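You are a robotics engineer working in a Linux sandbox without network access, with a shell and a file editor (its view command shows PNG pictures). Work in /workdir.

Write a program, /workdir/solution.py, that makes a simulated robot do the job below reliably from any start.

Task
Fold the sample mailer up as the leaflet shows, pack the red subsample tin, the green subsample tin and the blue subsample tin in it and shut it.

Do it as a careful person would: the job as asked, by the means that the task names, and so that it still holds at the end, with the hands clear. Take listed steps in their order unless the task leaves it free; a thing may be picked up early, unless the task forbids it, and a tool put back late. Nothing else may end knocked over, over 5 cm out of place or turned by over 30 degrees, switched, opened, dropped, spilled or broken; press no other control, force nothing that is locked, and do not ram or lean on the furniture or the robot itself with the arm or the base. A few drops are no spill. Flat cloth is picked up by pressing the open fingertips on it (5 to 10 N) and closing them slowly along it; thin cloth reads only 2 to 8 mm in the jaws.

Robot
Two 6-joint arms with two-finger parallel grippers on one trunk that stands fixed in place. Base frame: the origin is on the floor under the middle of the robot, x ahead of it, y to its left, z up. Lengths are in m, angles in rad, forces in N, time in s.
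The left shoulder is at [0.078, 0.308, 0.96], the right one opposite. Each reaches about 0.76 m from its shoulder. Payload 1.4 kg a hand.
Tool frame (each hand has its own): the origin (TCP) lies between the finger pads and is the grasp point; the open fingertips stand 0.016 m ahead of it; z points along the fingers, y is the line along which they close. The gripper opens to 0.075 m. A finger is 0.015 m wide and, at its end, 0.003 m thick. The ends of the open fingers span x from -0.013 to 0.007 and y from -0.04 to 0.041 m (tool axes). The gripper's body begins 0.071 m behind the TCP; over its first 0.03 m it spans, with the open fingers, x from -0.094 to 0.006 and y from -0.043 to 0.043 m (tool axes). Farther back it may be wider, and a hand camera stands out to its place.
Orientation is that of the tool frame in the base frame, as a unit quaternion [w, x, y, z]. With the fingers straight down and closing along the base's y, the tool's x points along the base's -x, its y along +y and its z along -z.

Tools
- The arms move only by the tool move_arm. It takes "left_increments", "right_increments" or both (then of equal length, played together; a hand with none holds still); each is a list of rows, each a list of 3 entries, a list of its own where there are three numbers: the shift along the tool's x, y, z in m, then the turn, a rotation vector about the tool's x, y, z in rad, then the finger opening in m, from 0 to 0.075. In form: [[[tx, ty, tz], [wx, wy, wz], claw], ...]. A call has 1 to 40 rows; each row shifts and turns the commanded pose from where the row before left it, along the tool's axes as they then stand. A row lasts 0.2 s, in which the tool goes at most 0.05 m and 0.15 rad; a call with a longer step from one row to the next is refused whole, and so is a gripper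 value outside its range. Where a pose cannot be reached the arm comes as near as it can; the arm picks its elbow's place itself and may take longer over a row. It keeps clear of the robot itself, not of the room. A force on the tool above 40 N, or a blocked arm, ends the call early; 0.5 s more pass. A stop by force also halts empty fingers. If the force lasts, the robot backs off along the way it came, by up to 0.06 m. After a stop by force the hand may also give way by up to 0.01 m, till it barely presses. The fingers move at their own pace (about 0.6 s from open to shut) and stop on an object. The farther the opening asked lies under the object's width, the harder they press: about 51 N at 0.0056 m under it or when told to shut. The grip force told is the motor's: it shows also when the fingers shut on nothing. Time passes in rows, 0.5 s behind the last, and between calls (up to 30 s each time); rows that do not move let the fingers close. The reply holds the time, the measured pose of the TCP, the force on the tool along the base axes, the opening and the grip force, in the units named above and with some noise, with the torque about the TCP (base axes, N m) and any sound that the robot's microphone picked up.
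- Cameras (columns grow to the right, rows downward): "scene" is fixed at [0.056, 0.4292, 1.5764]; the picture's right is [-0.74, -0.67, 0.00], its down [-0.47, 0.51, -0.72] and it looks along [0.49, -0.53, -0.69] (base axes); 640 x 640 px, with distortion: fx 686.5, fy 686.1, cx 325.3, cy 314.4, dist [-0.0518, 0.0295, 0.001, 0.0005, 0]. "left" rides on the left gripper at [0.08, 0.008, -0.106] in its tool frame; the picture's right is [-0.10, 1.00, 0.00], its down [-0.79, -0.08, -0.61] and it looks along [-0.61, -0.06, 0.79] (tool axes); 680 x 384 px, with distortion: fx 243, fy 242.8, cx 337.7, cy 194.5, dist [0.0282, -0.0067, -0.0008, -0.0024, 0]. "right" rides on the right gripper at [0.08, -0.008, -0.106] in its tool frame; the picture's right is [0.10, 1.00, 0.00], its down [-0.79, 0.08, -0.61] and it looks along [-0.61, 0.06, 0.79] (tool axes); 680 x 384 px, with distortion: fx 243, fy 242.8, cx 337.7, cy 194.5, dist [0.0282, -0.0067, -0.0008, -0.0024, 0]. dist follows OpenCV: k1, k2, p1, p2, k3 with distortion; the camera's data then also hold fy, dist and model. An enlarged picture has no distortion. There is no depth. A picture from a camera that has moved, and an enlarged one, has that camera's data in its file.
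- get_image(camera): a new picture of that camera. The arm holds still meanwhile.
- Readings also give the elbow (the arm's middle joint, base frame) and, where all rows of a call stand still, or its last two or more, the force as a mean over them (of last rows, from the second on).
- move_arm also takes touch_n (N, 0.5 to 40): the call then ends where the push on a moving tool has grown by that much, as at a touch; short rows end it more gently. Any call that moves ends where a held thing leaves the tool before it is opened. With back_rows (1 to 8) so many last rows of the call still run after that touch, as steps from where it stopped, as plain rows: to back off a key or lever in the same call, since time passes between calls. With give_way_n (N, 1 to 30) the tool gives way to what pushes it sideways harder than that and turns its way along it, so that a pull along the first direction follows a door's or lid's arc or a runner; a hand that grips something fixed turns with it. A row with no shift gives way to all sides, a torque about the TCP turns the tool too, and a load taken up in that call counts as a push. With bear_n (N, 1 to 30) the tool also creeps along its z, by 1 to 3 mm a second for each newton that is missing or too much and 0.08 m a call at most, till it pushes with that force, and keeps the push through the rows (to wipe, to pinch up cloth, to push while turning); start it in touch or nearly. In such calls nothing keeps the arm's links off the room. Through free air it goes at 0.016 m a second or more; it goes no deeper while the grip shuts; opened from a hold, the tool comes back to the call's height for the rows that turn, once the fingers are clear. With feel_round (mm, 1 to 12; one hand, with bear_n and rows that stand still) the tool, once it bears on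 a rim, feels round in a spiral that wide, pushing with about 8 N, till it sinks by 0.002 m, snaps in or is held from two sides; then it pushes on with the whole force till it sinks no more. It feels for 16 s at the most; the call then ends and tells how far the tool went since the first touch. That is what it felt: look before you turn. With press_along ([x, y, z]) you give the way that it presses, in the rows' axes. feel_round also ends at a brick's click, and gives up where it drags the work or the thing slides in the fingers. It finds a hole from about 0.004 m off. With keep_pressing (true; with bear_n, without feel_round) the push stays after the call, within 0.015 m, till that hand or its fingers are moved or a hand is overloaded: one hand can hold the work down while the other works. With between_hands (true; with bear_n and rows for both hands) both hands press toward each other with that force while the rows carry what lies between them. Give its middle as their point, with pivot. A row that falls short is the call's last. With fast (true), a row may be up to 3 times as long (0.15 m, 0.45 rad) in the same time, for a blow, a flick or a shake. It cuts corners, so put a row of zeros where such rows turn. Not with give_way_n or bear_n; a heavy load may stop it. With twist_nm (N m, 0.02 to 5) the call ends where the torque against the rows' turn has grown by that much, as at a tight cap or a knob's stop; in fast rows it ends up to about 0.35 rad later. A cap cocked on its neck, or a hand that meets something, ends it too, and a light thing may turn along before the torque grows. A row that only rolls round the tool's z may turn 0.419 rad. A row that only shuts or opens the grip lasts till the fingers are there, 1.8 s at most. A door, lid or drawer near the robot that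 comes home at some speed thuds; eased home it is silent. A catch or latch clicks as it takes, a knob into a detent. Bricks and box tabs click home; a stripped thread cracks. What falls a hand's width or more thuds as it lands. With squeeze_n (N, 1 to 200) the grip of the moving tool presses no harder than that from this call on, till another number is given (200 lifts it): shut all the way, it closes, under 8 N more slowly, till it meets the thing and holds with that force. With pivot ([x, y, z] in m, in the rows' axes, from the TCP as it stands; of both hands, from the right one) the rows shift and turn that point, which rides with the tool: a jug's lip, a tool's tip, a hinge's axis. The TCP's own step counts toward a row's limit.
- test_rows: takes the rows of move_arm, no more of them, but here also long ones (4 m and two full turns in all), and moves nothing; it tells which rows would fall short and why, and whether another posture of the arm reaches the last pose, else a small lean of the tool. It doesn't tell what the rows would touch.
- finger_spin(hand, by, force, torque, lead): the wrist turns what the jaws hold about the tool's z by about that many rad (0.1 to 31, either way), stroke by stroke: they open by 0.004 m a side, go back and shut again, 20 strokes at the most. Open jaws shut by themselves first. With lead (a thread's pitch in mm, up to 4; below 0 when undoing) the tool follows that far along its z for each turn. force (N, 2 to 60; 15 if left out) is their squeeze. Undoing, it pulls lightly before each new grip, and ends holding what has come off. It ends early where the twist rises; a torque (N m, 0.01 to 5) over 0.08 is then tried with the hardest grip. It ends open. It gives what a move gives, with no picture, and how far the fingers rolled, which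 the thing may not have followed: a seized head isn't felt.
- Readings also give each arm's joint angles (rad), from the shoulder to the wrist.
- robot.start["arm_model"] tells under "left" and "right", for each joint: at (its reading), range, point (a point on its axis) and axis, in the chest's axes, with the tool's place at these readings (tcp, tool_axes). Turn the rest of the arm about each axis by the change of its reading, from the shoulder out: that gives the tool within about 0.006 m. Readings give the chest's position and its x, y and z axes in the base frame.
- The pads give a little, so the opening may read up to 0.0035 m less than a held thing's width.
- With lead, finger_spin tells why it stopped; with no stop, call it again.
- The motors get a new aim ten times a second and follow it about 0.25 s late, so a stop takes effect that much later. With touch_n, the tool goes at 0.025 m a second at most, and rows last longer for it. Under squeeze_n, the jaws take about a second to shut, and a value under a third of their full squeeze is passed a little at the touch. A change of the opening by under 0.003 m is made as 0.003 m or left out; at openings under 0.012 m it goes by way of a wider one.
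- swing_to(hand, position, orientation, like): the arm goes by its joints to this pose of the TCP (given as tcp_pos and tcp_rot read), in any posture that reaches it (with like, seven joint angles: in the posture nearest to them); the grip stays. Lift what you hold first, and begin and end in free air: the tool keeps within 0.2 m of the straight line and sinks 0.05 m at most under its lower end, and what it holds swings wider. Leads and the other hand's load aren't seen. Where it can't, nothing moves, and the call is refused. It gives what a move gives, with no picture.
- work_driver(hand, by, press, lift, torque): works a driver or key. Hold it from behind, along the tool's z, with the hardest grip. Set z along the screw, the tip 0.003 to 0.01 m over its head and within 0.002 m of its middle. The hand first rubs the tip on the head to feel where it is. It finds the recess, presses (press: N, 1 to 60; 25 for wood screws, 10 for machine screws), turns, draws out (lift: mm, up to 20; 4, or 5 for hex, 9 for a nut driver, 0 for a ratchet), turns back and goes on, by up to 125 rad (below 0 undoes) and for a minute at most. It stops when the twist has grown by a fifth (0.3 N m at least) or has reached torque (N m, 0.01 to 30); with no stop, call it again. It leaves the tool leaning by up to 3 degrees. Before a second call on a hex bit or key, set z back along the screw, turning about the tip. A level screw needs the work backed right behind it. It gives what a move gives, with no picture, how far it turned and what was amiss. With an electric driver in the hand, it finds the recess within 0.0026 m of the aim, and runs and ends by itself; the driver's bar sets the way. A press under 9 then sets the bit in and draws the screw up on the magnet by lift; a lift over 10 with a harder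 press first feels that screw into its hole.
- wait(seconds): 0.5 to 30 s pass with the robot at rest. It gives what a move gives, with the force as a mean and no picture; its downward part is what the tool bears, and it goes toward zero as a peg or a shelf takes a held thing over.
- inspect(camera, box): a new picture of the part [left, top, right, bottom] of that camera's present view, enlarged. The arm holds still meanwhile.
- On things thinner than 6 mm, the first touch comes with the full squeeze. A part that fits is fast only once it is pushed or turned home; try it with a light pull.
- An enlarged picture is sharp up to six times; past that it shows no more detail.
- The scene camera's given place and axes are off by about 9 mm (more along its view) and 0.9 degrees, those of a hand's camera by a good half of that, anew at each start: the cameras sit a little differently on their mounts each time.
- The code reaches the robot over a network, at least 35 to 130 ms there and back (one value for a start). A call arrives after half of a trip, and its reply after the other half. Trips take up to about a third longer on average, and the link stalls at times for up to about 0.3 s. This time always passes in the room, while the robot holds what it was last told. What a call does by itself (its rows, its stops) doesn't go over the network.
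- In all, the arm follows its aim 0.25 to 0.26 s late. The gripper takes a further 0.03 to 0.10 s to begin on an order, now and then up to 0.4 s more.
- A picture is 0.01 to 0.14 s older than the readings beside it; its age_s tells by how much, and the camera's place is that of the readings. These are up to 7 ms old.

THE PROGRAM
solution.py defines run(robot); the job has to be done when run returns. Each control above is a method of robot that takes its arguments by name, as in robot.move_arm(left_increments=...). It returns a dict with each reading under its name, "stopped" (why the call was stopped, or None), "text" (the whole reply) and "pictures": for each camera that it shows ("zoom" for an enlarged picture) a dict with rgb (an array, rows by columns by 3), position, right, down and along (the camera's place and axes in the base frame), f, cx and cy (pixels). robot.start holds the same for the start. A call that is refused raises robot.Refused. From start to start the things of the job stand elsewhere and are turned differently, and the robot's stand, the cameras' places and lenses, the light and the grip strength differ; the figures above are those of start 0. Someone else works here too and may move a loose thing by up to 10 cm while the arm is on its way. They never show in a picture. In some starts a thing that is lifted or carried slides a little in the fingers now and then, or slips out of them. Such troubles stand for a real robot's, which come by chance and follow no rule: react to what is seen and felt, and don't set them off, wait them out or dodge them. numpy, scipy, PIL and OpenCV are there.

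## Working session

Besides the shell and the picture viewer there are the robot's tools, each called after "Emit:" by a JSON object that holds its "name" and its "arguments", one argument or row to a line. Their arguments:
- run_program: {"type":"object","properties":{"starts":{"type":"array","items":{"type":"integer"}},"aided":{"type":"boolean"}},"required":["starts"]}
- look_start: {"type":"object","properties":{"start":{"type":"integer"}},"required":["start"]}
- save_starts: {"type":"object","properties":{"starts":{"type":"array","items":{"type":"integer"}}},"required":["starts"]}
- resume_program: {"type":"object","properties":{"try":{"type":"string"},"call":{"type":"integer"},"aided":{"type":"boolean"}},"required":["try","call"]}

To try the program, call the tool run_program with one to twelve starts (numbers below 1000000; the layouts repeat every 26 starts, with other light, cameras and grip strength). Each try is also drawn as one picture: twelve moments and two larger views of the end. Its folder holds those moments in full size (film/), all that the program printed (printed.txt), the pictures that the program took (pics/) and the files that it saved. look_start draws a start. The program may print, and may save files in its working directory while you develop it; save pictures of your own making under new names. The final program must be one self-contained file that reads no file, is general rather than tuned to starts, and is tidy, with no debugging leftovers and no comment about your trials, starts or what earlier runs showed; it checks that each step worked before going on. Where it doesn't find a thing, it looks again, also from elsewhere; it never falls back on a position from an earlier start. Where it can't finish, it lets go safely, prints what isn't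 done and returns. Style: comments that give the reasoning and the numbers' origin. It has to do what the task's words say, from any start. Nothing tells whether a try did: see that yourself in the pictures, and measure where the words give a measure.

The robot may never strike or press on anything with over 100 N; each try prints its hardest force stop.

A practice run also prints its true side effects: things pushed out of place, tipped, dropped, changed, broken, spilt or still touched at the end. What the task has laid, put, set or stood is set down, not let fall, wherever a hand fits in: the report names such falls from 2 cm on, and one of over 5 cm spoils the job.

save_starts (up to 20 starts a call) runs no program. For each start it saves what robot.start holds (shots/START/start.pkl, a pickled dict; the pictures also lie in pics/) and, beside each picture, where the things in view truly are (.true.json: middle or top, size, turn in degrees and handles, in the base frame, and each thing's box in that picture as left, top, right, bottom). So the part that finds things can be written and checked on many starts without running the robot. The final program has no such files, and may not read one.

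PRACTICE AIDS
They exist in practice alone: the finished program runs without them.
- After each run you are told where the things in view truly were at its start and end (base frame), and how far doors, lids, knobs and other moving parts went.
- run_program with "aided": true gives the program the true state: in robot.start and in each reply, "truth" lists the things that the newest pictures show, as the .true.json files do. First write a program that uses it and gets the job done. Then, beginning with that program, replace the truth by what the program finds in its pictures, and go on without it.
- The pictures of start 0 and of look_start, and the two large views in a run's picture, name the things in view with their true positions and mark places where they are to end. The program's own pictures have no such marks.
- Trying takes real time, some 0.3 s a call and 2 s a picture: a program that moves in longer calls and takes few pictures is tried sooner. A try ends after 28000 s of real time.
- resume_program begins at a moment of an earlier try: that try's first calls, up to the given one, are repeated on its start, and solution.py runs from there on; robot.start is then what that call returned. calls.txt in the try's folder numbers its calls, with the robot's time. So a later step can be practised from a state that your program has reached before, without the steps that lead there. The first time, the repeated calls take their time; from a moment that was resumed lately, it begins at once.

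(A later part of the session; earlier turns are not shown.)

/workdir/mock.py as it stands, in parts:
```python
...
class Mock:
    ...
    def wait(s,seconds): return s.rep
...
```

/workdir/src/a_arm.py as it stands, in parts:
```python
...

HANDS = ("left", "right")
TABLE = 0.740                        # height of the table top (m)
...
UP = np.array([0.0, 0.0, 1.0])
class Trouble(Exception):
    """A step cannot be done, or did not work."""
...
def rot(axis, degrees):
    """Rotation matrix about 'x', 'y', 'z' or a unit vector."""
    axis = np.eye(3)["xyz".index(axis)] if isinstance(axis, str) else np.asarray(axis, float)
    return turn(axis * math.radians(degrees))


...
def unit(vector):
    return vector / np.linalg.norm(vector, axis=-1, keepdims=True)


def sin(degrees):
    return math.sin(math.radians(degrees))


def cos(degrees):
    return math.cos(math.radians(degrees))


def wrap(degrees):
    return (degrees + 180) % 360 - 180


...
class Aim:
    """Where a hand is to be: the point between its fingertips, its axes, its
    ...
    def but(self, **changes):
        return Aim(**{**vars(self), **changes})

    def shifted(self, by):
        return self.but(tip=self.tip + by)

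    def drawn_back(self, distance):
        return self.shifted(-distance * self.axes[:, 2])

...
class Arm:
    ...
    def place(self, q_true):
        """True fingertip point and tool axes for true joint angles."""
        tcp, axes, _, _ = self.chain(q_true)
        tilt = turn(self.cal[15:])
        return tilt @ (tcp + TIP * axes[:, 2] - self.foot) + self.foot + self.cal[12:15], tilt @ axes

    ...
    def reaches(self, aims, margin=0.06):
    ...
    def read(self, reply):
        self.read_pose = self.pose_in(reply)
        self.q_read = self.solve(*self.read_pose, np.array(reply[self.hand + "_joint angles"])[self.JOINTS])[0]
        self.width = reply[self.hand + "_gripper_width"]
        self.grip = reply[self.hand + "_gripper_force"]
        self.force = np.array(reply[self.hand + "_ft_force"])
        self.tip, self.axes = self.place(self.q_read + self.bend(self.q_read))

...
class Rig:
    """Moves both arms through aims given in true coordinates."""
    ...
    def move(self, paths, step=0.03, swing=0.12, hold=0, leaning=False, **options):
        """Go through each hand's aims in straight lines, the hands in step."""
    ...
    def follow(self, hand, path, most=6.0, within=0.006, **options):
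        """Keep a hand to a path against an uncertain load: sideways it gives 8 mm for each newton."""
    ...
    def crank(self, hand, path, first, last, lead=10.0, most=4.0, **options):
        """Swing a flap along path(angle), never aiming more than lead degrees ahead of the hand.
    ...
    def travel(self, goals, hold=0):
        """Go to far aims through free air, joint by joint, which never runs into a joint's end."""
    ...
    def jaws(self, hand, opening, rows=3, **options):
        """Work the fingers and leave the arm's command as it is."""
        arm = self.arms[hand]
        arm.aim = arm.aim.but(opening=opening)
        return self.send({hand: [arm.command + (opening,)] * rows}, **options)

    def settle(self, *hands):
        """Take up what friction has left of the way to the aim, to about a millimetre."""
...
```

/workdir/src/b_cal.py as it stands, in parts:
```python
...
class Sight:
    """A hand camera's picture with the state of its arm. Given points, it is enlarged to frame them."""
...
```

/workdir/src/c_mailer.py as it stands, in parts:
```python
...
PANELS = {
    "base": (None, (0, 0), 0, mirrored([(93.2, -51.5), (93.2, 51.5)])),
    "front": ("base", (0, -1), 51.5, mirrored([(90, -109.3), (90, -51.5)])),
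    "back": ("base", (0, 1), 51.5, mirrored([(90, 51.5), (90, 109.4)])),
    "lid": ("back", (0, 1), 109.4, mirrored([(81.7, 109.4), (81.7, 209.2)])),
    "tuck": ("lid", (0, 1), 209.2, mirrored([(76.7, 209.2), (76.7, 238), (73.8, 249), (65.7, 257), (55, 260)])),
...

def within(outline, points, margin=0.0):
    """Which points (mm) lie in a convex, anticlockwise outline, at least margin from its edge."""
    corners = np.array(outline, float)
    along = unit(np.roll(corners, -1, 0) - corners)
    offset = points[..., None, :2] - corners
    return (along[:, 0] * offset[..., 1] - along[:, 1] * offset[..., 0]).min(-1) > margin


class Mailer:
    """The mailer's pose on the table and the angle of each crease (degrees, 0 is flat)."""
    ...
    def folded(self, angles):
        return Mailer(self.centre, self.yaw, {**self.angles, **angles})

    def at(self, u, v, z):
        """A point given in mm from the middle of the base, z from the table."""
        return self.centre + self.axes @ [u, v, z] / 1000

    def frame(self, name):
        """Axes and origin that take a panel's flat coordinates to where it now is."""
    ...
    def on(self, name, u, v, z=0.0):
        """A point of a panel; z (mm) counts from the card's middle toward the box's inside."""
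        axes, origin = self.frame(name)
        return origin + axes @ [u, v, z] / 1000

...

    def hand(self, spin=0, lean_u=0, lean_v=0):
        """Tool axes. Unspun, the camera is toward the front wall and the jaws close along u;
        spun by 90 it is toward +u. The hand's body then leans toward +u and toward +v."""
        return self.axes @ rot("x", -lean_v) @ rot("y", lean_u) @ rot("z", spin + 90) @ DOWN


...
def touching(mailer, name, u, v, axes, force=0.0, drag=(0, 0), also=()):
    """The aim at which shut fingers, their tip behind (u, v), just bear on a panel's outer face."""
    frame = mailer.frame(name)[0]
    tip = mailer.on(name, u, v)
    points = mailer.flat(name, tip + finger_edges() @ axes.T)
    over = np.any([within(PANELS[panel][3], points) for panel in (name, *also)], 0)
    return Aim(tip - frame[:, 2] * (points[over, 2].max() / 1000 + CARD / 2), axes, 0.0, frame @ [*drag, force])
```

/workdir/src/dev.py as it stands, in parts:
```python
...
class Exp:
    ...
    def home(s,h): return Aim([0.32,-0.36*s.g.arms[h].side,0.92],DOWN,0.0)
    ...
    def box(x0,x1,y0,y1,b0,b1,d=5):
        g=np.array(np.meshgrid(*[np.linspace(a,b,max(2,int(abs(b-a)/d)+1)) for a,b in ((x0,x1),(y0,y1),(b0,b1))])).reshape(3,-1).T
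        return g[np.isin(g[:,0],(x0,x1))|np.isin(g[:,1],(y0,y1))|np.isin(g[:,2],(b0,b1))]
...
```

```bash
cd /workdir && python3 - <<'EOF'
p='/workdir/src/c_mailer.py'; s=open(p).read()
s=s.replace('''    def at(self, u, v, z):''','''    def placed(self, other):
        """The same folds where the other one stands."""
        return Mailer(other.centre, other.yaw, self.angles)

    def toward(self, other, share):
        """Part of the way to another pose, turning about the flat blank's middle."""
        yaw = self.yaw + share * wrap(other.yaw - self.yaw)
        middle = self.at(*MIDDLE) + share * (other.at(*MIDDLE) - self.at(*MIDDLE))
        return Mailer(middle - rot("z", yaw) @ MIDDLE / 1000, yaw, self.angles)

    def corners(self):
        return np.array([self.on(name, *corner) for name in PANELS for corner in PANELS[name][3]])

    def rolled(self, hand):
        """The angle through which a side's inner wall has gone in all."""
        return sum(self.angles[f"{hand} {part}"] for part in ("outer", "top", "inner"))

    def at(self, u, v, z):''')
s=s.replace('''def within(outline''','''MIDDLE = np.array([0, 48, 0])       # the flat blank turns in the least room about this point (mm)


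def within(outline''')
s=s.replace('''    def hand(self, spin=0''','''    def normal(self, name):
        """The way in which a panel folds further."""
        return self.frame(name)[0][:, 2]

    def hand(self, spin=0''')
open(p,'w').write(s)
EOF
cat > src/e_hands.py <<'EOF'


# ---------------------------------------------------------------- folding
#
# Card springs back. Measured on this mailer, a crease that was bent to 38, 75, 108, 136 and 160
# degrees comes to rest at 13, 32, 54, 69 and 84, and some 9 degrees further if it was held there for
# five seconds. So every fold is overbent. A long crease takes up to 0.25 N m while the whole mailer
# slides under 0.2 N, so one hand always holds it down. The hands' leans and spins in the tables
# below lie midway in the corridors where they clear the card, the table and each other.

def jaw_line(axes, way):
    """The direction from the middle of the jaws to the finger that lies more to this way."""
    return axes[:, 1] * np.sign(axes[:, 1] @ way)


def fork(mailer, axes, depth, push, u, opening):
    """The aim that has the near one of two open fingers depth mm under the front wall's edge."""
    tip = mailer.on("front", u, -109.3, -1.4) + depth / 1000 * axes[:, 2]
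    lowest = TABLE + 0.003 + 0.006 * abs(axes[2, 0]) + 0.0025 * abs(axes[2, 1])
    tip -= axes[:, 2] * max(0, lowest - tip[2]) / -axes[2, 2]
    return Aim(tip + jaw_line(axes, mailer.axes[:, 1]) * opening / 2, axes, opening, push)


def astride(mailer, side, point, lean_u, lean_v, opening, finger, push=(0, 0, 0)):
    """The aim that has the outer (1) or inner (-1) finger at a point of a side flap."""
    axes = mailer.hand(0, side * lean_u, lean_v)
    return Aim(point - finger * jaw_line(axes, side * mailer.axes[:, 0]) * opening / 2, axes, opening, push)


class Folder:
    """The two hands' moves on the mailer. Each starts and ends where the hands can see it."""

    def __init__(self, robot):
        self.robot, self.rig = robot, Rig(robot)
        self.arms = self.rig.arms
        self.home = Mailer([0.40, -0.03, TABLE], -90)   # where the mailer is to stand
        self.mailer = None                              # how it was last seen
        self.holder = None                              # the hand that holds it down
        self.latched = set()

    # -- looking and holding

    def station(self, hand):
        side, square = self.arms[hand].side, Mailer(self.home.centre, -90)
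        return Aim(square.at(side * 225, -50, 170), square.hand(side * 45, -side * 8), 0.02)

    def stand_back(self, *hands):
        goals = {hand: self.station(hand) for hand in hands
                 if np.linalg.norm(self.arms[hand].aim.tip - self.station(hand).tip) > 0.002}
        if goals:
            self.rig.travel(goals, hold=1)

    def look(self, expected=(), stay=()):
        """Measure the mailer anew. The angles just worked on are sought widely about the expected ones."""
        self.stand_back(*(hand for hand in HANDS if hand != self.holder and hand not in stay))
        guess = self.mailer.folded(dict(expected))
        views = [Sight(self.robot, arm, guess.corners()).view for arm in self.arms.values()]
        self.mailer = self.measure(views, guess, dict(expected))
        return self.mailer

    def press_down(self, hand, u, v, lean_u, lean_v, opening, force):
        """Pin the flat card to the table with the fingertips."""
        mailer, axes = self.mailer, self.mailer.hand(90 * self.arms[hand].side, lean_u, lean_v)
        touch = Aim(mailer.at(u, v, 2.8 + 6 * abs(axes[2, 0]) + 2.5 * abs(axes[2, 1])), axes, opening)
        self.rig.travel({hand: touch.shifted(0.06 * UP)})
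        self.rig.move({hand: touch.shifted(0.007 * UP)}, step=0.008)
        self.rig.settle(hand)
        self.rig.move({hand: [touch, touch.but(push=-force * UP)]}, step=0.005)
        self.holder = hand
        return self.look()

    def lift_holder(self, *path, step=0.02):
        hand, self.holder = self.holder, None
        eased = self.arms[hand].aim.but(push=(0, 0, 0))
        self.rig.move({hand: [eased, eased.shifted(0.007 * UP), *path]}, step=step)

    def hold_wall(self, hand, upright=88):
        """Pinch the front wall, stand it up, draw the mailer home and press the wall on the table."""
        if self.holder == hand:
            return self.mailer
        if self.holder:
            self.let_go()
            self.look({"front": self.mailer.angles["front"] - 30 * (not self.latched)})
        side, mailer = self.arms[hand].side, self.mailer

        def pinch(angle, opening=0.0, force=0, height=35, place=mailer):
            axes = rot(place.axes[:, 0], 90 - angle) @ place.hand(side * 90, side * 28)
            return Aim(place.folded({"front": angle}).on("front", side * 62, -51.5 - height), axes, opening, -force * UP)

        angle = mailer.angles["front"]
        self.rig.travel({hand: pinch(angle, 0.03, height=100)})
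        self.rig.move({hand: [pinch(angle, 0.03, height=65), pinch(angle, 0.03)]})
        self.rig.settle(hand)
        self.rig.move({hand: pinch(angle)}, hold=4, squeeze_n=200)
        self.holder = hand
        if np.linalg.norm(mailer.centre - self.home.centre) > 0.008 or abs(mailer.yaw - self.home.yaw) > 3:
            self.rig.move({hand: pinch(angle, place=self.home)}, step=0.01, swing=0.04)
            self.mailer = mailer.placed(self.home)
        self.rig.move({hand: [pinch(to, force=force, place=self.mailer) for to, force in
                              ((angle, 4), ((angle + upright) / 2, 8), (upright, 10), (upright, 18))]}, swing=0.06)
        return self.look({"front": upright})

    def let_go(self):
        hand, self.holder = self.holder, None
        eased = self.arms[hand].aim.but(push=(0, 0, 0))
        opened = eased.but(opening=0.025)
        self.rig.move({hand: eased})
        self.rig.move({hand: opened}, hold=1)
        self.rig.move({hand: [opened.shifted(0.05 * UP),
                              opened.shifted(self.mailer.axes @ [0.12 * self.arms[hand].side, -0.03, 0.07])]})

    def back_off(self):
        """After a mishap, take all load off, open the fingers and draw both hands out the way they point."""
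        self.holder = None
        for hand, arm in self.arms.items():
            if np.linalg.norm(arm.tip - self.station(hand).tip) > 0.02:
                here = Aim(arm.tip, arm.axes, min(max(arm.width + 0.012, 0.025), 0.075))
                for aim in (here, here.drawn_back(0.025), here.drawn_back(0.06)):
                    try:
                        self.rig.move({hand: aim}, hold=1, squeeze_n=200)
                    except Trouble:
                        pass

    # -- the flat blank

    def slide(self, goal):
        """Press two fingertips on the blank and take it as far toward a pose as one stroke can."""
        mailer = self.mailer
        for share in (1, 0.7, 0.5, 0.3):
            poses = [mailer.toward(goal, share * part) for part in np.linspace(0, 1, 7)]
            strokes = [(hand, [Aim(pose.at(0, v, 2.8), pose.hand(spin), 0.075) for pose in poses])
                       for v in (0, 48, 100) for spin in range(0, 360, 30) for hand in HANDS]
            strokes.sort(key=lambda stroke: max(aim.axes[0, 0] for aim in stroke[1]))    # camera toward the robot
            for hand, path in strokes:
                if (min(aim.tip[0] for aim in path) > self.edge + 0.045
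                        and self.arms[hand].reaches([path[0].shifted(0.05 * UP), *path], 0.1)):
                    self.rig.travel({hand: path[0].shifted(0.05 * UP)})
                    self.rig.move({hand: path[0].shifted(0.007 * UP)}, step=0.01)
                    self.rig.settle(hand)
                    self.rig.move({hand: [path[0], path[0].but(push=-7 * UP)]}, step=0.005)
                    # The hand trails while it presses, and catches up, with the blank, as it eases off.
                    self.rig.move({hand: [aim.but(push=-7 * UP) for aim in path[1:]]
                                   + [path[-1].but(push=-force * UP) for force in (5, 4, 3, 2, 1, 0)]
                                   + [path[-1].shifted(0.01 * UP), path[-1].shifted(0.05 * UP)]},
                                  step=0.015, swing=0.08)
                    self.mailer = poses[-1]
                    return
        raise Trouble("the blank lies out of reach")

    def pry(self, hand, heel, way, spin, span, top, late_force):
        """Stand a flat flap's edge off the table, so that a finger fits under it.

        One finger pins the card beside the crease, the other bears on the flap's cut
        edge, and the hand tips back over the first.
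        """
        mailer = self.mailer
        way, upright = mailer.axes @ [*way, 0.0], mailer.hand(spin)
        toe, wide = np.sign(upright[:, 1] @ way), span + 8

        def aim(lean, force=0, z=2.8, span=span, opening=wide):
            axes = rot(np.cross(way, UP), lean) @ upright
            tip = mailer.at(*heel, z + 2.5 * max(0, sin(lean))) + toe * span / 2000 * axes[:, 1]
            return Aim(tip, axes, opening / 1000, -force * UP)

        level = -2.3    # the outer finger stands on the table, a card's thickness lower
        self.rig.travel({hand: aim(level, z=50, span=wide)})
        self.rig.move({hand: aim(level, z=12, span=wide)})
        self.rig.settle(hand)
        self.rig.move({hand: [aim(level, span=wide), aim(level, 18, span=wide)]}, step=0.005)
        self.rig.move({hand: aim(level, 18, opening=0)}, hold=5, squeeze_n=12)
        self.rig.move({hand: [aim(20, 18, span=span - 4, opening=0),
                              aim(top, late_force, span=span - 4, opening=0)]}, swing=0.05)
        self.rig.move({hand: aim(top, late_force, span=span - 4)}, hold=3, squeeze_n=200)
        self.rig.move({hand: [aim(top, z=3, span=wide), aim(top / 2, z=30, span=wide), aim(0, z=60, span=wide)]})

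    def pry_side(self, hand):
        side = self.arms[hand].side
        self.pry(hand, (side * 157, -24), (side, 0), 0, 58, 38, 11)
        self.look({f"{hand} inner": 12})

    def pry_front(self):
        self.pry("right", (35, -42), (0, -1), 90, 67, 22, 18)
        self.look({"front": 7})

    def crack_back(self):
        """Pin the back wall and lift the base by its front wall, which leaves the back wall at 30 degrees."""
        mailer = self.press_down("left", -45, 85, -22, 0, 0.03, 20)
        across, back = mailer.axes[:, 0], mailer.axes[:, 1]
        axes, hinge = mailer.hand(90, 8, -25), mailer.at(0, 51.5, 1.4)

        def lift(angle, front, effort=1):
            tilted, tilt = mailer.folded({"front": front}), rot(across, -angle)
            tilted.frames["base"] = tilt @ mailer.axes, hinge + tilt @ (mailer.at(0, 0, 1.4) - hinge)
            edge = tilted.on("front", 65, -109.3)
            inward = unit(mailer.at(65, 51.5, 0) - edge)
            push = np.interp(angle, (25, 60), (2.5, 0.8)) * inward + np.interp(angle, (10, 30), (2.2, 1.2)) * np.cross(across, inward)
            return fork(tilted, axes, min(16, ((edge[2] - TABLE) * 1000 - 2) / 0.9), effort * push, 65, 0.04)

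        front = mailer.angles["front"]
        under = lift(0, front, 0)
        before = under.shifted(-0.012 * back)
        self.rig.travel({"right": before.shifted(0.05 * UP)})
        self.rig.move({"right": before.shifted(0.006 * UP)})
        self.rig.settle("right")
        self.rig.move({"right": [before, under, under.but(push=2.5 * back)]}, step=0.004)
        self.rig.move({"right": [lift(0, angle) for angle in (front + 4, max(front + 5, 15), max(front + 6, 22))]}, step=0.006)
        self.rig.move({"right": [lift(angle, 22) for angle in (3, 10, 20, 30, 40, 50, 60, 72)]}, step=0.01)
        out = lift(30, front, 0)
        self.rig.move({"right": [lift(72, 20, 0), lift(50, 15, 0), out, out.shifted(-0.025 * back),
                                 out.shifted(0.05 * UP - 0.025 * back)]}, step=0.02)
        self.stand_back("right")
        self.lift_holder(self.arms["left"].aim.but(tip=mailer.at(-45, 50, 72), push=(0, 0, 0)), step=0.01)
        self.look({"back": 30, "front": 10})

    # -- front and back wall

    def raise_front(self):
        """Hook a finger under the front wall and swing it to 104 degrees; it comes to rest at 50."""
        mailer = self.press_down("left", -38, 24, -22, 0, 0.036, 22)
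        back, first, opening = mailer.axes[:, 1], mailer.angles["front"], 0.026

        def swing(angle, effort=1):
            axes, bent = mailer.hand(90, np.interp(angle, (40, 90), (12, 28)), -40), mailer.folded({"front": angle})
            push = effort * bent.frame("front")[0] @ [0, np.interp(angle, (20, 50), (1.5, 0)),
                                                      np.interp(angle, (first, first + 10, first + 40), (1.5, 3.5, 3.2))]
            at_edge = fork(bent, axes, np.interp(angle, (10, 50), (8, 10)), push, 40, opening)
            on_face = Aim(bent.on("front", 40, -99.5, -1.4) + jaw_line(axes, back) * opening / 2, axes, opening, push)
            return at_edge.toward(on_face, np.interp(angle, (40, 55), (0, 1)))

        under = swing(first, 0)
        before = under.shifted(-0.014 * back)
        self.rig.travel({"right": before.shifted(0.07 * UP)})
        self.rig.move({"right": before.shifted(0.006 * UP)})
        self.rig.settle("right")
        self.rig.move({"right": [before, under, under.but(push=1.5 * back)]}, step=0.004)
        if self.rig.crank("right", swing, first, 50) > 40:
            self.rig.crank("right", swing, 50, 104, lead=16)
            self.rig.move({"right": [swing(angle, 0) for angle in (90, 70, 55)]}, step=0.015)
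        out = swing(40, 0)
        self.rig.move({"right": [out, out.shifted(-0.015 * back), out.shifted(0.04 * UP - 0.015 * back)]}, step=0.015)
        self.lift_holder(self.arms["left"].aim.but(push=(0, 0, 0)).shifted(0.07 * UP))
        self.look({"front": 50})

    def raise_back(self):
        """Swing the back wall over by the lid's right wing and press it flat, so that it rests upright."""
        mailer = self.press_down("left", -30, 0, -18, -7, 0.0, 20)
        across, back = mailer.axes[:, 0], mailer.axes[:, 1]
        angles = (30, 42, 54, 66, 78, 89, 110, 150)

        def by_wing(angle, opening=0.0, moment=0.17, down=None):
            # The wing is pinched 126 mm from the crease. Past upright the hand also keeps the mailer down.
            sweep = np.interp(angle, angles, (-5, 3, 10, 20, 32, 35, 35, 35))
            wing = np.interp(angle, angles, (28, 26, 22, 15, 5, -3, -6, -22))
            bent = mailer.folded({"back": angle, "right wing": wing})
            push = (bent.normal("back") * moment / 0.126 if down is None else
                    -down * UP - back * (moment / 0.126 + down * cos(angle)) / sin(angle))
            axes = rot(across, angle - 90) @ rot(UP, -wing) @ mailer.hand(90, 90 - sweep)
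            return Aim(bent.on("right wing", 94, 177.5), axes, opening, push)

        first = mailer.angles["back"]
        pinch = by_wing(first, 0.046, 0)
        round_it = pinch.shifted(-np.interp(first, (30, 70), (0.013, 0)) * mailer.normal("back"))
        self.rig.travel({"right": round_it.shifted(0.05 * across + 0.06 * UP)})
        self.rig.move({"right": round_it.shifted(0.05 * across)})
        self.rig.settle("right")
        self.rig.move({"right": round_it}, step=0.01)
        self.rig.move({"right": pinch.but(opening=0.02)})
        self.rig.move({"right": pinch.but(opening=0)}, squeeze_n=10, hold=4)
        self.rig.follow("right", [by_wing(angle) for angle in angles[1:6] if angle > first + 4], step=0.012, most=2)
        self.rig.move({"right": by_wing(89)}, squeeze_n=200, hold=3, leaning=True)
        self.rig.move({"right": by_wing(89, down=10)}, leaning=True)
        self.lift_holder(*(Aim(mailer.at(*place), mailer.hand(-90, *lean), 0) for place, lean in (
            ((-40, -10, 70), (-18, -10)), ((-200, -40, 90), (-18, -5)), ((-215, 40, 110), (-15, 8)))), step=0.03)
        self.rig.move({"right": [by_wing(angle, 0, moment, down) for angle, down, moment in (
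            (98, 10, 0.18), (108, 8, 0.19), (120, 6, 0.19), (140, 4.5, 0.24))]}, step=0.008, leaning=True)
        seen = self.look({"back": 135, "right wing": -15}, stay=HANDS)
        if seen.angles["back"] < 115:
            raise Trouble("the back wall did not come over")

        def on_wall(angle, force=0, gap=0):
            tip = seen.folded({"back": angle}).on("back", -45, 96.5, -1.4 - gap) + 0.003 * UP
            return Aim(tip, seen.hand(-90, -25, 3), 0, -force * (UP + back * np.interp(angle, (130, 150), (0.27, 0.05))))

        near = on_wall(134, gap=8)
        way_in = [near.shifted(0.04 * UP + 0.01 * back - 0.1 * across), near.shifted(0.02 * UP + 0.01 * back), near]
        self.rig.move({"left": way_in})
        self.rig.move({"left": [on_wall(136), on_wall(140, 7)]}, step=0.005)
        for angle, force in ((150, 13), (157, 18), (163, 22)):
            self.rig.move({"left": on_wall(angle, force), "right": by_wing(150, 0, 0.08, 1.5)}, step=0.004)
        self.robot.wait(seconds=8)
        self.rig.move({"left": [on_wall(152, 6), on_wall(140, 4)],
                       "right": [by_wing(146, 0, 0.1, 2), by_wing(138, 0, 0.15, 3)]}, step=0.006)
        self.rig.move({"left": [on_wall(136), *way_in[::-1], Aim(seen.at(-240, 20, 110), seen.hand(-90, -20), 0)]}, step=0.02)
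        self.rig.move({"right": [by_wing(angle, 0, moment, down) for angle, down, moment in (
            (134, 3, 0.16), (120, 5, 0.12), (105, 7, 0.06), (94, 7, 0), (94, 0, 0))]}, step=0.012)
        opened = by_wing(94, 0.04, 0)
        self.rig.move({"right": opened}, hold=2)
        out = opened.drawn_back(0.04)
        self.rig.move({"right": [out, out.shifted(0.06 * across - 0.03 * back)]})
        self.look({"back": 91, "right wing": 0, "left back ear": -20, "right back ear": -20})

    def poke_back(self, hand):
        """The back wall rests anywhere in a band of ten degrees: nudge it to the band's inner end."""
        mailer, side = self.hold_wall(OTHER[hand]), self.arms[hand].side

        def behind(angle, force=0.0, gap=0):
            bent = mailer.folded({"back": angle})
            axes = rot(mailer.axes[:, 0], angle - 90) @ mailer.hand(side * 90, side * 58)
            return Aim(bent.on("lid", side * 92, 163.5, 18.6 - gap), axes, 0.04, force * bent.normal("back"))

        near = behind(mailer.angles["back"], gap=15)
        self.rig.travel({hand: near.drawn_back(0.06)})
        self.rig.move({hand: near})
        self.rig.follow(hand, [behind(97, 0.8)], step=0.008, most=1)
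        self.rig.move({hand: behind(84, gap=4)}, step=0.008)
        self.rig.move({hand: behind(84, gap=4).drawn_back(0.06)})
        self.look({"back": 90})

    # -- ears and sides

    def fold_ear(self, hand, wall):
        """Push an ear round with shut fingers and hold it there."""
        mailer, side = self.hold_wall(OTHER[hand]), self.arms[hand].side
        name, outward = f"{hand} {wall} ear", side * mailer.axes[:, 0]
        first, top = mailer.angles[name], 138
        # Rows: the ear's angle, the hand's spin, its lean outward and its lean to the back.
        if wall == "front":
            table = (90, 75, 45, -10), (120, 90, 42, 0)
        elif first < 38:    # a back ear that points back has to be fetched from behind first
            table, top = ((-12, -30, 42, -14), (10, -30, 44, -28), (50, -30, 44, -30), (70, -30, 46, -36), (92, -30, 50, -34)), 94
        else:
            table = (45, 80, 45, -32), (70, 80, 43, -28), (110, 80, 42, -26), (138, 80, 38, -30)

        def push(angle, force=1.6, gap=0.0):
            bent, (angles, *columns) = mailer.folded({name: angle}), zip(*table)
            spin, lean_u, lean_v = (np.interp(angle, angles, column) for column in columns)
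            aim = touching(bent, name, side * 122, 73.5 if wall == "back" else -73.5,
                           mailer.hand(side * spin, side * lean_u, lean_v), force)
            return aim.shifted(-gap * bent.normal(name))

        near = push(first, 0, 0.009)
        self.rig.travel({hand: near.shifted(0.04 * outward + 0.02 * UP)})
        self.rig.move({hand: [near.shifted(0.04 * outward + 0.01 * UP), near]})
        self.rig.crank(hand, push, first, top, lead=20, most=2.5)
        self.robot.wait(seconds=6)
        out = push(top - 62, 0)
        self.rig.move({hand: [push(top - 25, 0), push(top - 45, 0), out, out.shifted(0.04 * outward),
                              out.shifted(0.08 * outward + 0.05 * UP)]}, step=0.02)
        self.look({name: 0.57 * top})

    def raise_side(self, hand):
        """Hook a finger under a side flap and stand it up; it comes to rest at 47 degrees."""
        mailer, side = self.hold_wall(OTHER[hand]), self.arms[hand].side
        outer, top, inner = (f"{hand} {part}" for part in ("outer", "top", "inner"))
        first, outward = max(mailer.angles[outer], 0), side * mailer.axes[:, 0]
        tipped = mailer.rolled(hand) - mailer.angles[outer]

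        def swing(angle, effort=1):
            bent = mailer.folded({outer: angle, top: np.interp(angle - first, (0, 25), (0, 8 * effort)),
                                  inner: np.interp(angle - first, (0, 4, 25), (tipped, tipped + 10, 18 + 7 * effort))})
            push = effort * bent.frame(inner)[0] @ [-side * np.interp(angle, (8, 25), (0.8, -0.3)), 0, 1.2]
            edge = bent.on(inner, side * 213.7, -18, -1.4)
            under = edge + min(0.012, (edge[2] - TABLE - 0.003) / cos(48)) * mailer.hand(0, side * 48)[:, 2]
            on_face = astride(mailer, side, bent.on(inner, side * 197, -18, -1.4), 48,
                              np.interp(angle, (30, 80), (0, -35)), 0.044, 1, push)
            return astride(mailer, side, under, 48, 0, 0.044, 1, push).toward(on_face, np.interp(angle, (10, 28), (0, 1)))

        under = swing(first, 0)
        before = under.shifted(0.022 * outward)
        self.rig.travel({hand: before.shifted(0.04 * UP)})
        self.rig.move({hand: before.shifted(0.005 * UP)})
        self.rig.settle(hand)
        self.rig.move({hand: [before, under]}, step=0.006)
        self.rig.crank(hand, swing, first, max(28, first + 4), lead=7, most=2)
        self.rig.crank(hand, swing, max(28, first + 4), 92, lead=14, most=2)
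        self.robot.wait(seconds=3)
        self.rig.move({hand: [swing(75, 0.5), swing(58, 0), swing(42, 0), swing(42, 0).drawn_back(0.035)]}, step=0.015)
        self.look({outer: 47, top: 3, inner: 16})

    def roll_side(self, hand):
        """Roll the inner wall over the ears into the box, then lever its tab into the slot."""
        mailer, side = self.hold_wall(OTHER[hand]), self.arms[hand].side
        outer, top, inner = (f"{hand} {part}" for part in ("outer", "top", "inner"))

        def roll(total, gap=0):
            # Pushed close to its crease, the inner wall takes the other two panels along before it bends.
            def at(*values):
                return np.interp(total, (66, 124, 156, 180, 204, 230), values)
            wall, rim = at(47, 92, 92, 91, 90, 89), at(3, 9, 36, 56, 76, 82)
            bent = mailer.folded({outer: wall, top: rim, inner: total - wall - rim})
            push = bent.frame(inner)[0] @ [side * at(0, 0.3, 1.6, 2, 2, 1.4), 0, at(0, 1.5, 3.8, 3.8, 3.6, 2.2)]
            point = bent.on(inner, side * at(170, 170, 170, 171, 173, 186), -18, -1.4 - gap) + 0.002 * UP
            return astride(mailer, side, point, at(48, 44, 28, 18, 16, 8), at(-10, -35, -31, -29, -29, -27),
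                           at(0.04, 0.04, 0.04, 0.04, 0.04, 0.038), -1, push)

        self.rig.travel({hand: roll(66, 16).drawn_back(0.05)})
        self.rig.move({hand: [roll(66, 16), roll(66, 6)]}, step=0.015)
        for first, last in ((66, 124), (124, 160), (160, 204), (204, 230)):
            self.rig.crank(hand, roll, first, last, lead=24, most=3)
        if self.look({outer: 89, top: 82, inner: 59}, stay=HANDS).angles[outer] > 75:
            self.latch(hand)
        upright = astride(self.mailer, side, self.mailer.at(side * 103.6, -18, 47), 0, -27, 0.0275, 1)
        self.rig.move({hand: self.arms[hand].aim.but(opening=0.026, push=(0, 0, 0))}, hold=2, squeeze_n=200)
        self.rig.move({hand: [upright, upright.shifted(0.05 * UP)]}, step=0.02)
        self.look({outer: 90, top: 83, inner: 97} if hand in self.latched else {outer: 70, top: 45, inner: 45})

    def latch(self, hand):
        """Clamp the doubled side wall (85.1 to 94.6 mm from the middle, 61 high) and roll it inward till it clicks."""
        mailer, side, clicks = self.mailer, self.arms[hand].side, self.rig.clicks

        def deep(z, opening):
            return astride(mailer, side, mailer.at(side * 94.6, -18, z), 0, -27, opening, 1)

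        def rolled(lean):
            depth = (14 + 9.5 * sin(lean)) / cos(lean)
            width = 9.5 * cos(lean) + depth * sin(lean)
            return astride(mailer, side, mailer.at(side * 85.1, -18, 61 - depth), -lean, -27, width / 1000, -1, -8 * UP).but(opening=0)

        self.rig.move({hand: [deep(36, 0.028), deep(35, 0.016), deep(35, 0.0095).but(opening=0)]}, step=0.002, swing=0.05, hold=3)
        self.rig.move({hand: deep(35, 0.0095).but(opening=0.013)}, hold=1)
        self.rig.move({hand: deep(47, 0.0095).but(opening=0.013)}, step=0.005)
        self.rig.settle(hand)
        self.rig.move({hand: deep(47, 0.0095).but(opening=0)}, hold=6, squeeze_n=30)
        for lean in (14, 19, 24):
            self.rig.move({hand: rolled(lean)}, swing=0.04)
            if self.rig.clicks > clicks:
                self.latched.add(hand)
                return

    # -- the lid

    def bend_lid_back(self, hand):
        """Bend the lid backward, out of the wrists' way."""
        mailer, side = self.hold_wall(OTHER[hand]), self.arms[hand].side

        def push(angle, force=3, gap=0):
            bent = mailer.folded({"lid": -angle})
            axes = mailer.hand(side * 90, side * 32, np.interp(angle, (0, 55), (-38, -20)))
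            return Aim(bent.on("lid", side * 52, 184.4, 3.9 + gap), axes, 0, -force * bent.normal("lid"))

        first = -mailer.angles["lid"]
        before = push(min(first, 0), 0, 40).shifted(0.04 * side * mailer.axes[:, 0])
        self.rig.travel({hand: before})
        self.rig.move({hand: push(first, 0, 8)})
        self.rig.crank(hand, push, first, 56, lead=18, most=2)
        self.rig.move({hand: [push(35, 0), push(10, 0), before]})
        self.look({"lid": -18})

    def crack_wing(self, hand):
        """Pinch a wing and turn it about its crease; it comes to rest at 50 degrees."""
        mailer, side, name = self.hold_wall(OTHER[hand], 90), self.arms[hand].side, f"{hand} wing"

        def pinch(angle, lid, opening=0.0, depth=12):
            bent = mailer.folded({name: angle, "lid": lid})
            z, x = (bent.frame(name)[0] @ way for way in ([-side * cos(20), -sin(20), 0], [side * sin(20), -cos(20), 0]))
            return Aim(bent.on(name, side * (81.7 + depth), 167.4), np.c_[x, np.cross(z, x), z], opening)

        first, lid = max(mailer.angles[name], 6), max(mailer.angles["lid"], -14)
        round_it = pinch(first, lid, 0.045)
        self.rig.travel({hand: round_it.drawn_back(0.06).shifted(0.02 * UP)})
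        self.rig.move({hand: [round_it.drawn_back(0.06), round_it]})
        self.rig.jaws(hand, 0.012, 2)
        self.rig.jaws(hand, 0, 4, squeeze_n=200)
        self.rig.move({hand: [pinch(angle, np.interp(angle, (first, 50), (lid, -4)))
                              for angle in np.linspace(first, 98, 7)[1:]]}, swing=0.08)
        self.robot.wait(seconds=4)
        self.rig.move({hand: [pinch(80, -4), pinch(62, -4)]})
        self.rig.jaws(hand, 0.04, 2)
        self.rig.move({hand: pinch(62, -4, 0.04).drawn_back(0.06)})
        self.rig.travel({hand: pinch(15, -10, 0.056, 75)})
        self.look({name: 52, "lid": mailer.angles["lid"]})

    def fold_wing(self, hand):
        """Push a wing on round, then clamp it against the lid, so that it rests just inside square."""
        mailer, side, name = self.hold_wall(OTHER[hand], 90), self.arms[hand].side, f"{hand} wing"
        first, lid = mailer.angles[name], mailer.angles["lid"]
        axes = rot(mailer.axes[:, 0], -8) @ rot(UP, -side * 12) @ mailer.hand(side * 90, side * 68)
        back = jaw_line(axes, mailer.axes[:, 1])

        def push(angle, effort=1, gap=0):
            bent = mailer.folded({name: angle, "lid": lid + effort * np.interp(angle, (first, first + 15, max(90, first + 20), 120), (0, 4, 0, -4))})
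            point = bent.on(name, side * np.interp(angle, (60, 120), (113.7, 117.7)), 165.4,
                            -1.4 - gap - np.interp(angle, (0, 90), (5, 0)))
            force = effort * np.interp(angle, (first, first + 25), (0.5, 2))
            return Aim(point + 0.028 * back, axes, 0.056, force * bent.normal(name))

        def clamp(depth, opening):
            corner = mailer.on("lid", side * 83, 167.4, -2)
            return Aim(corner + (axes[:, 2] * depth - back * opening / 2) / 1000, axes, opening / 1000)

        near = push(first, 0, 8)
        self.rig.travel({hand: near.drawn_back(0.045).shifted(0.02 * UP)})
        self.rig.move({hand: [near.drawn_back(0.045), near]})
        for start, end in ((first, 95), (95, 128)):
            self.rig.crank(hand, push, start, end, lead=22, most=2.5)
        self.rig.move({hand: [clamp(36, 44), clamp(45, 36), clamp(48, 29)]}, step=0.005, hold=1)
        self.robot.wait(seconds=6)
        self.rig.move({hand: [clamp(45, 44), clamp(25, 58), clamp(-10, 62), clamp(-50, 62)]}, step=0.012)
        self.look({name: 96, "lid": lid})

    def crack_tuck(self, hand):
        """Pinch the tuck flap and turn it about its crease; it comes to rest at 50 degrees."""
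        mailer, side = self.hold_wall(OTHER[hand], 90), self.arms[hand].side
        first, lid = mailer.angles["tuck"], mailer.angles["lid"]

        def pinch(angle, lid, opening=0.0, askew=0):
            axes = rot(mailer.axes[:, 0], angle + lid + askew) @ mailer.hand(side * 90, side * 50)
            return Aim(mailer.folded({"tuck": angle, "lid": lid}).on("tuck", side * 45, 231.2), axes, opening)

        askew = max(0, 6 - first - lid)     # the hand cannot lean as far back as the lid does
        round_it = pinch(first, lid, 0.056, askew)
        self.rig.travel({hand: round_it.drawn_back(0.065).shifted(0.03 * side * mailer.axes[:, 0])})
        self.rig.move({hand: [round_it.drawn_back(0.065), round_it]})
        self.rig.move({hand: pinch(first + askew, lid, 0.012)})
        self.rig.jaws(hand, 0, 4, squeeze_n=200)
        self.rig.move({hand: [pinch(angle, min(lid, 76 - angle)) for angle in np.linspace(first + askew, 96, 7)[1:]]}, swing=0.08)
        self.robot.wait(seconds=4)
        self.rig.move({hand: [pinch(76, lid), pinch(54, lid)]})
        self.rig.jaws(hand, 0.04, 2)
        self.rig.move({hand: pinch(54, lid, 0.04).drawn_back(0.07)})
        self.look({"tuck": 50, "lid": lid})

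    def shut(self):
        """Bend the tuck flap down, swing the lid over with it into the front wall, and press it home."""
        if self.holder:
            self.let_go()
            self.look()
        mailer = self.mailer
        across, back = mailer.axes[:, 0], mailer.axes[:, 1]

        def on_tuck(lid, tuck, lean, opening, force=0.0, gap=0, tilt=0.0):
            axes = rot(across, lean) @ mailer.hand(90, 20)
            point = mailer.folded({"lid": lid, "tuck": tuck}).on("tuck", 12, 240.2, -1.4 - gap)
            return Aim(point + jaw_line(axes, back) * opening / 2, axes, opening, -force * rot(across, tilt) @ UP)

        def bend(tuck):
            # The lid stays about upright, so that the push goes down through it and does not shift the box.
            lid = np.interp(tuck, (first, first + 18, max(90, first + 20), 105, 125), (mailer.angles["lid"], -5, -1, 1, 4))
            return on_tuck(lid, tuck, np.interp(tuck, (first, 90), (14, 3)), 0.046, np.interp(tuck, (first, 100), (0.3, 3.8)))

        def fence(u, gap, force=0.0, z=36):
            axes = rot(UP, np.interp(u, (60, 120), (0, 15))) @ mailer.hand(0, -58)
            return Aim(mailer.at(-u, 58.9 + gap, z), axes, 0, -force * back)

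        def on_lid(lid, lean, opening, force):
            axes = rot(across, lean) @ mailer.hand(90, 20)
            point = mailer.folded({"lid": lid}).on("lid", 12, 179.4, -1.4)
            return Aim(point - jaw_line(axes, back) * opening / 2, axes, opening, -force * UP)

        first = mailer.angles["tuck"]
        near = on_tuck(mailer.angles["lid"], first, 14, 0.046, gap=8)
        self.rig.travel({"right": near.shifted(0.025 * UP + 0.15 * across - 0.02 * back)})
        self.rig.move({"right": [near.shifted(0.025 * UP), near]})
        self.rig.settle("right")
        self.rig.follow("right", [bend(tuck) for tuck in (65, 80, 90, 100, 108, 116, 120) if tuck > first + 5],
                        most=2.5, within=0.003, step=0.006)
        # Under 105 degrees the flap would land on the front wall instead of behind it.
        if self.look({"lid": 3, "tuck": 114}, stay=["right"]).angles["tuck"] < 105:
            raise Trouble("the tuck flap did not bend far enough")
        # The swing pushes the light box backward: the left hand stands behind it.
        way_in = [fence(150, 12, z=70), fence(110, 12, z=50), fence(60, 8, z=40), fence(12, 7)]
        self.rig.travel({"left": way_in[0]})
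        self.rig.move({"left": way_in[1:]})
        self.rig.move({"left": [fence(12, 0), fence(12, 0, 0.8)]}, step=0.003)
        for lids in ((12, 20), (27, 34), (42, 50), (57, 62), (69,)):
            self.rig.move({"right": [on_tuck(lid, 120, max(2, lid - 30), 0.039, 4.2, tilt=0.8 * lid) for lid in lids],
                           "left": fence(12, 0, np.interp(lids[-1], (30, 60), (0.8, 2)))}, step=0.005)
        self.rig.move({"right": [on_lid(71, 25, 0.042, 2), on_lid(73, 12, 0.045, 2), on_lid(75, 5, 0.048, 2)],
                       "left": [fence(12, 0, 0.5), fence(12, 6)]}, step=0.006)
        self.rig.move({"left": way_in[-2::-1]})
        self.rig.move({"right": [on_lid(80, 5, 0.048, 3), on_lid(90, 5, 0.048, 5), on_lid(92, 5, 0.048, 8)]}, step=0.005)
        self.robot.wait(seconds=12)
        eased = on_lid(90, 5, 0.048, 0)
        self.rig.move({"right": [eased, eased.shifted(0.01 * UP), eased.shifted(0.06 * UP)]}, step=0.01)
        self.look({"lid": 90, "tuck": 90})
EOF
sed -i 's/^HANDS = ("left", "right")/HANDS = ("left", "right")\nOTHER = {"left": "right", "right": "left"}/' src/a_arm.py
```

```text
(no output)
```

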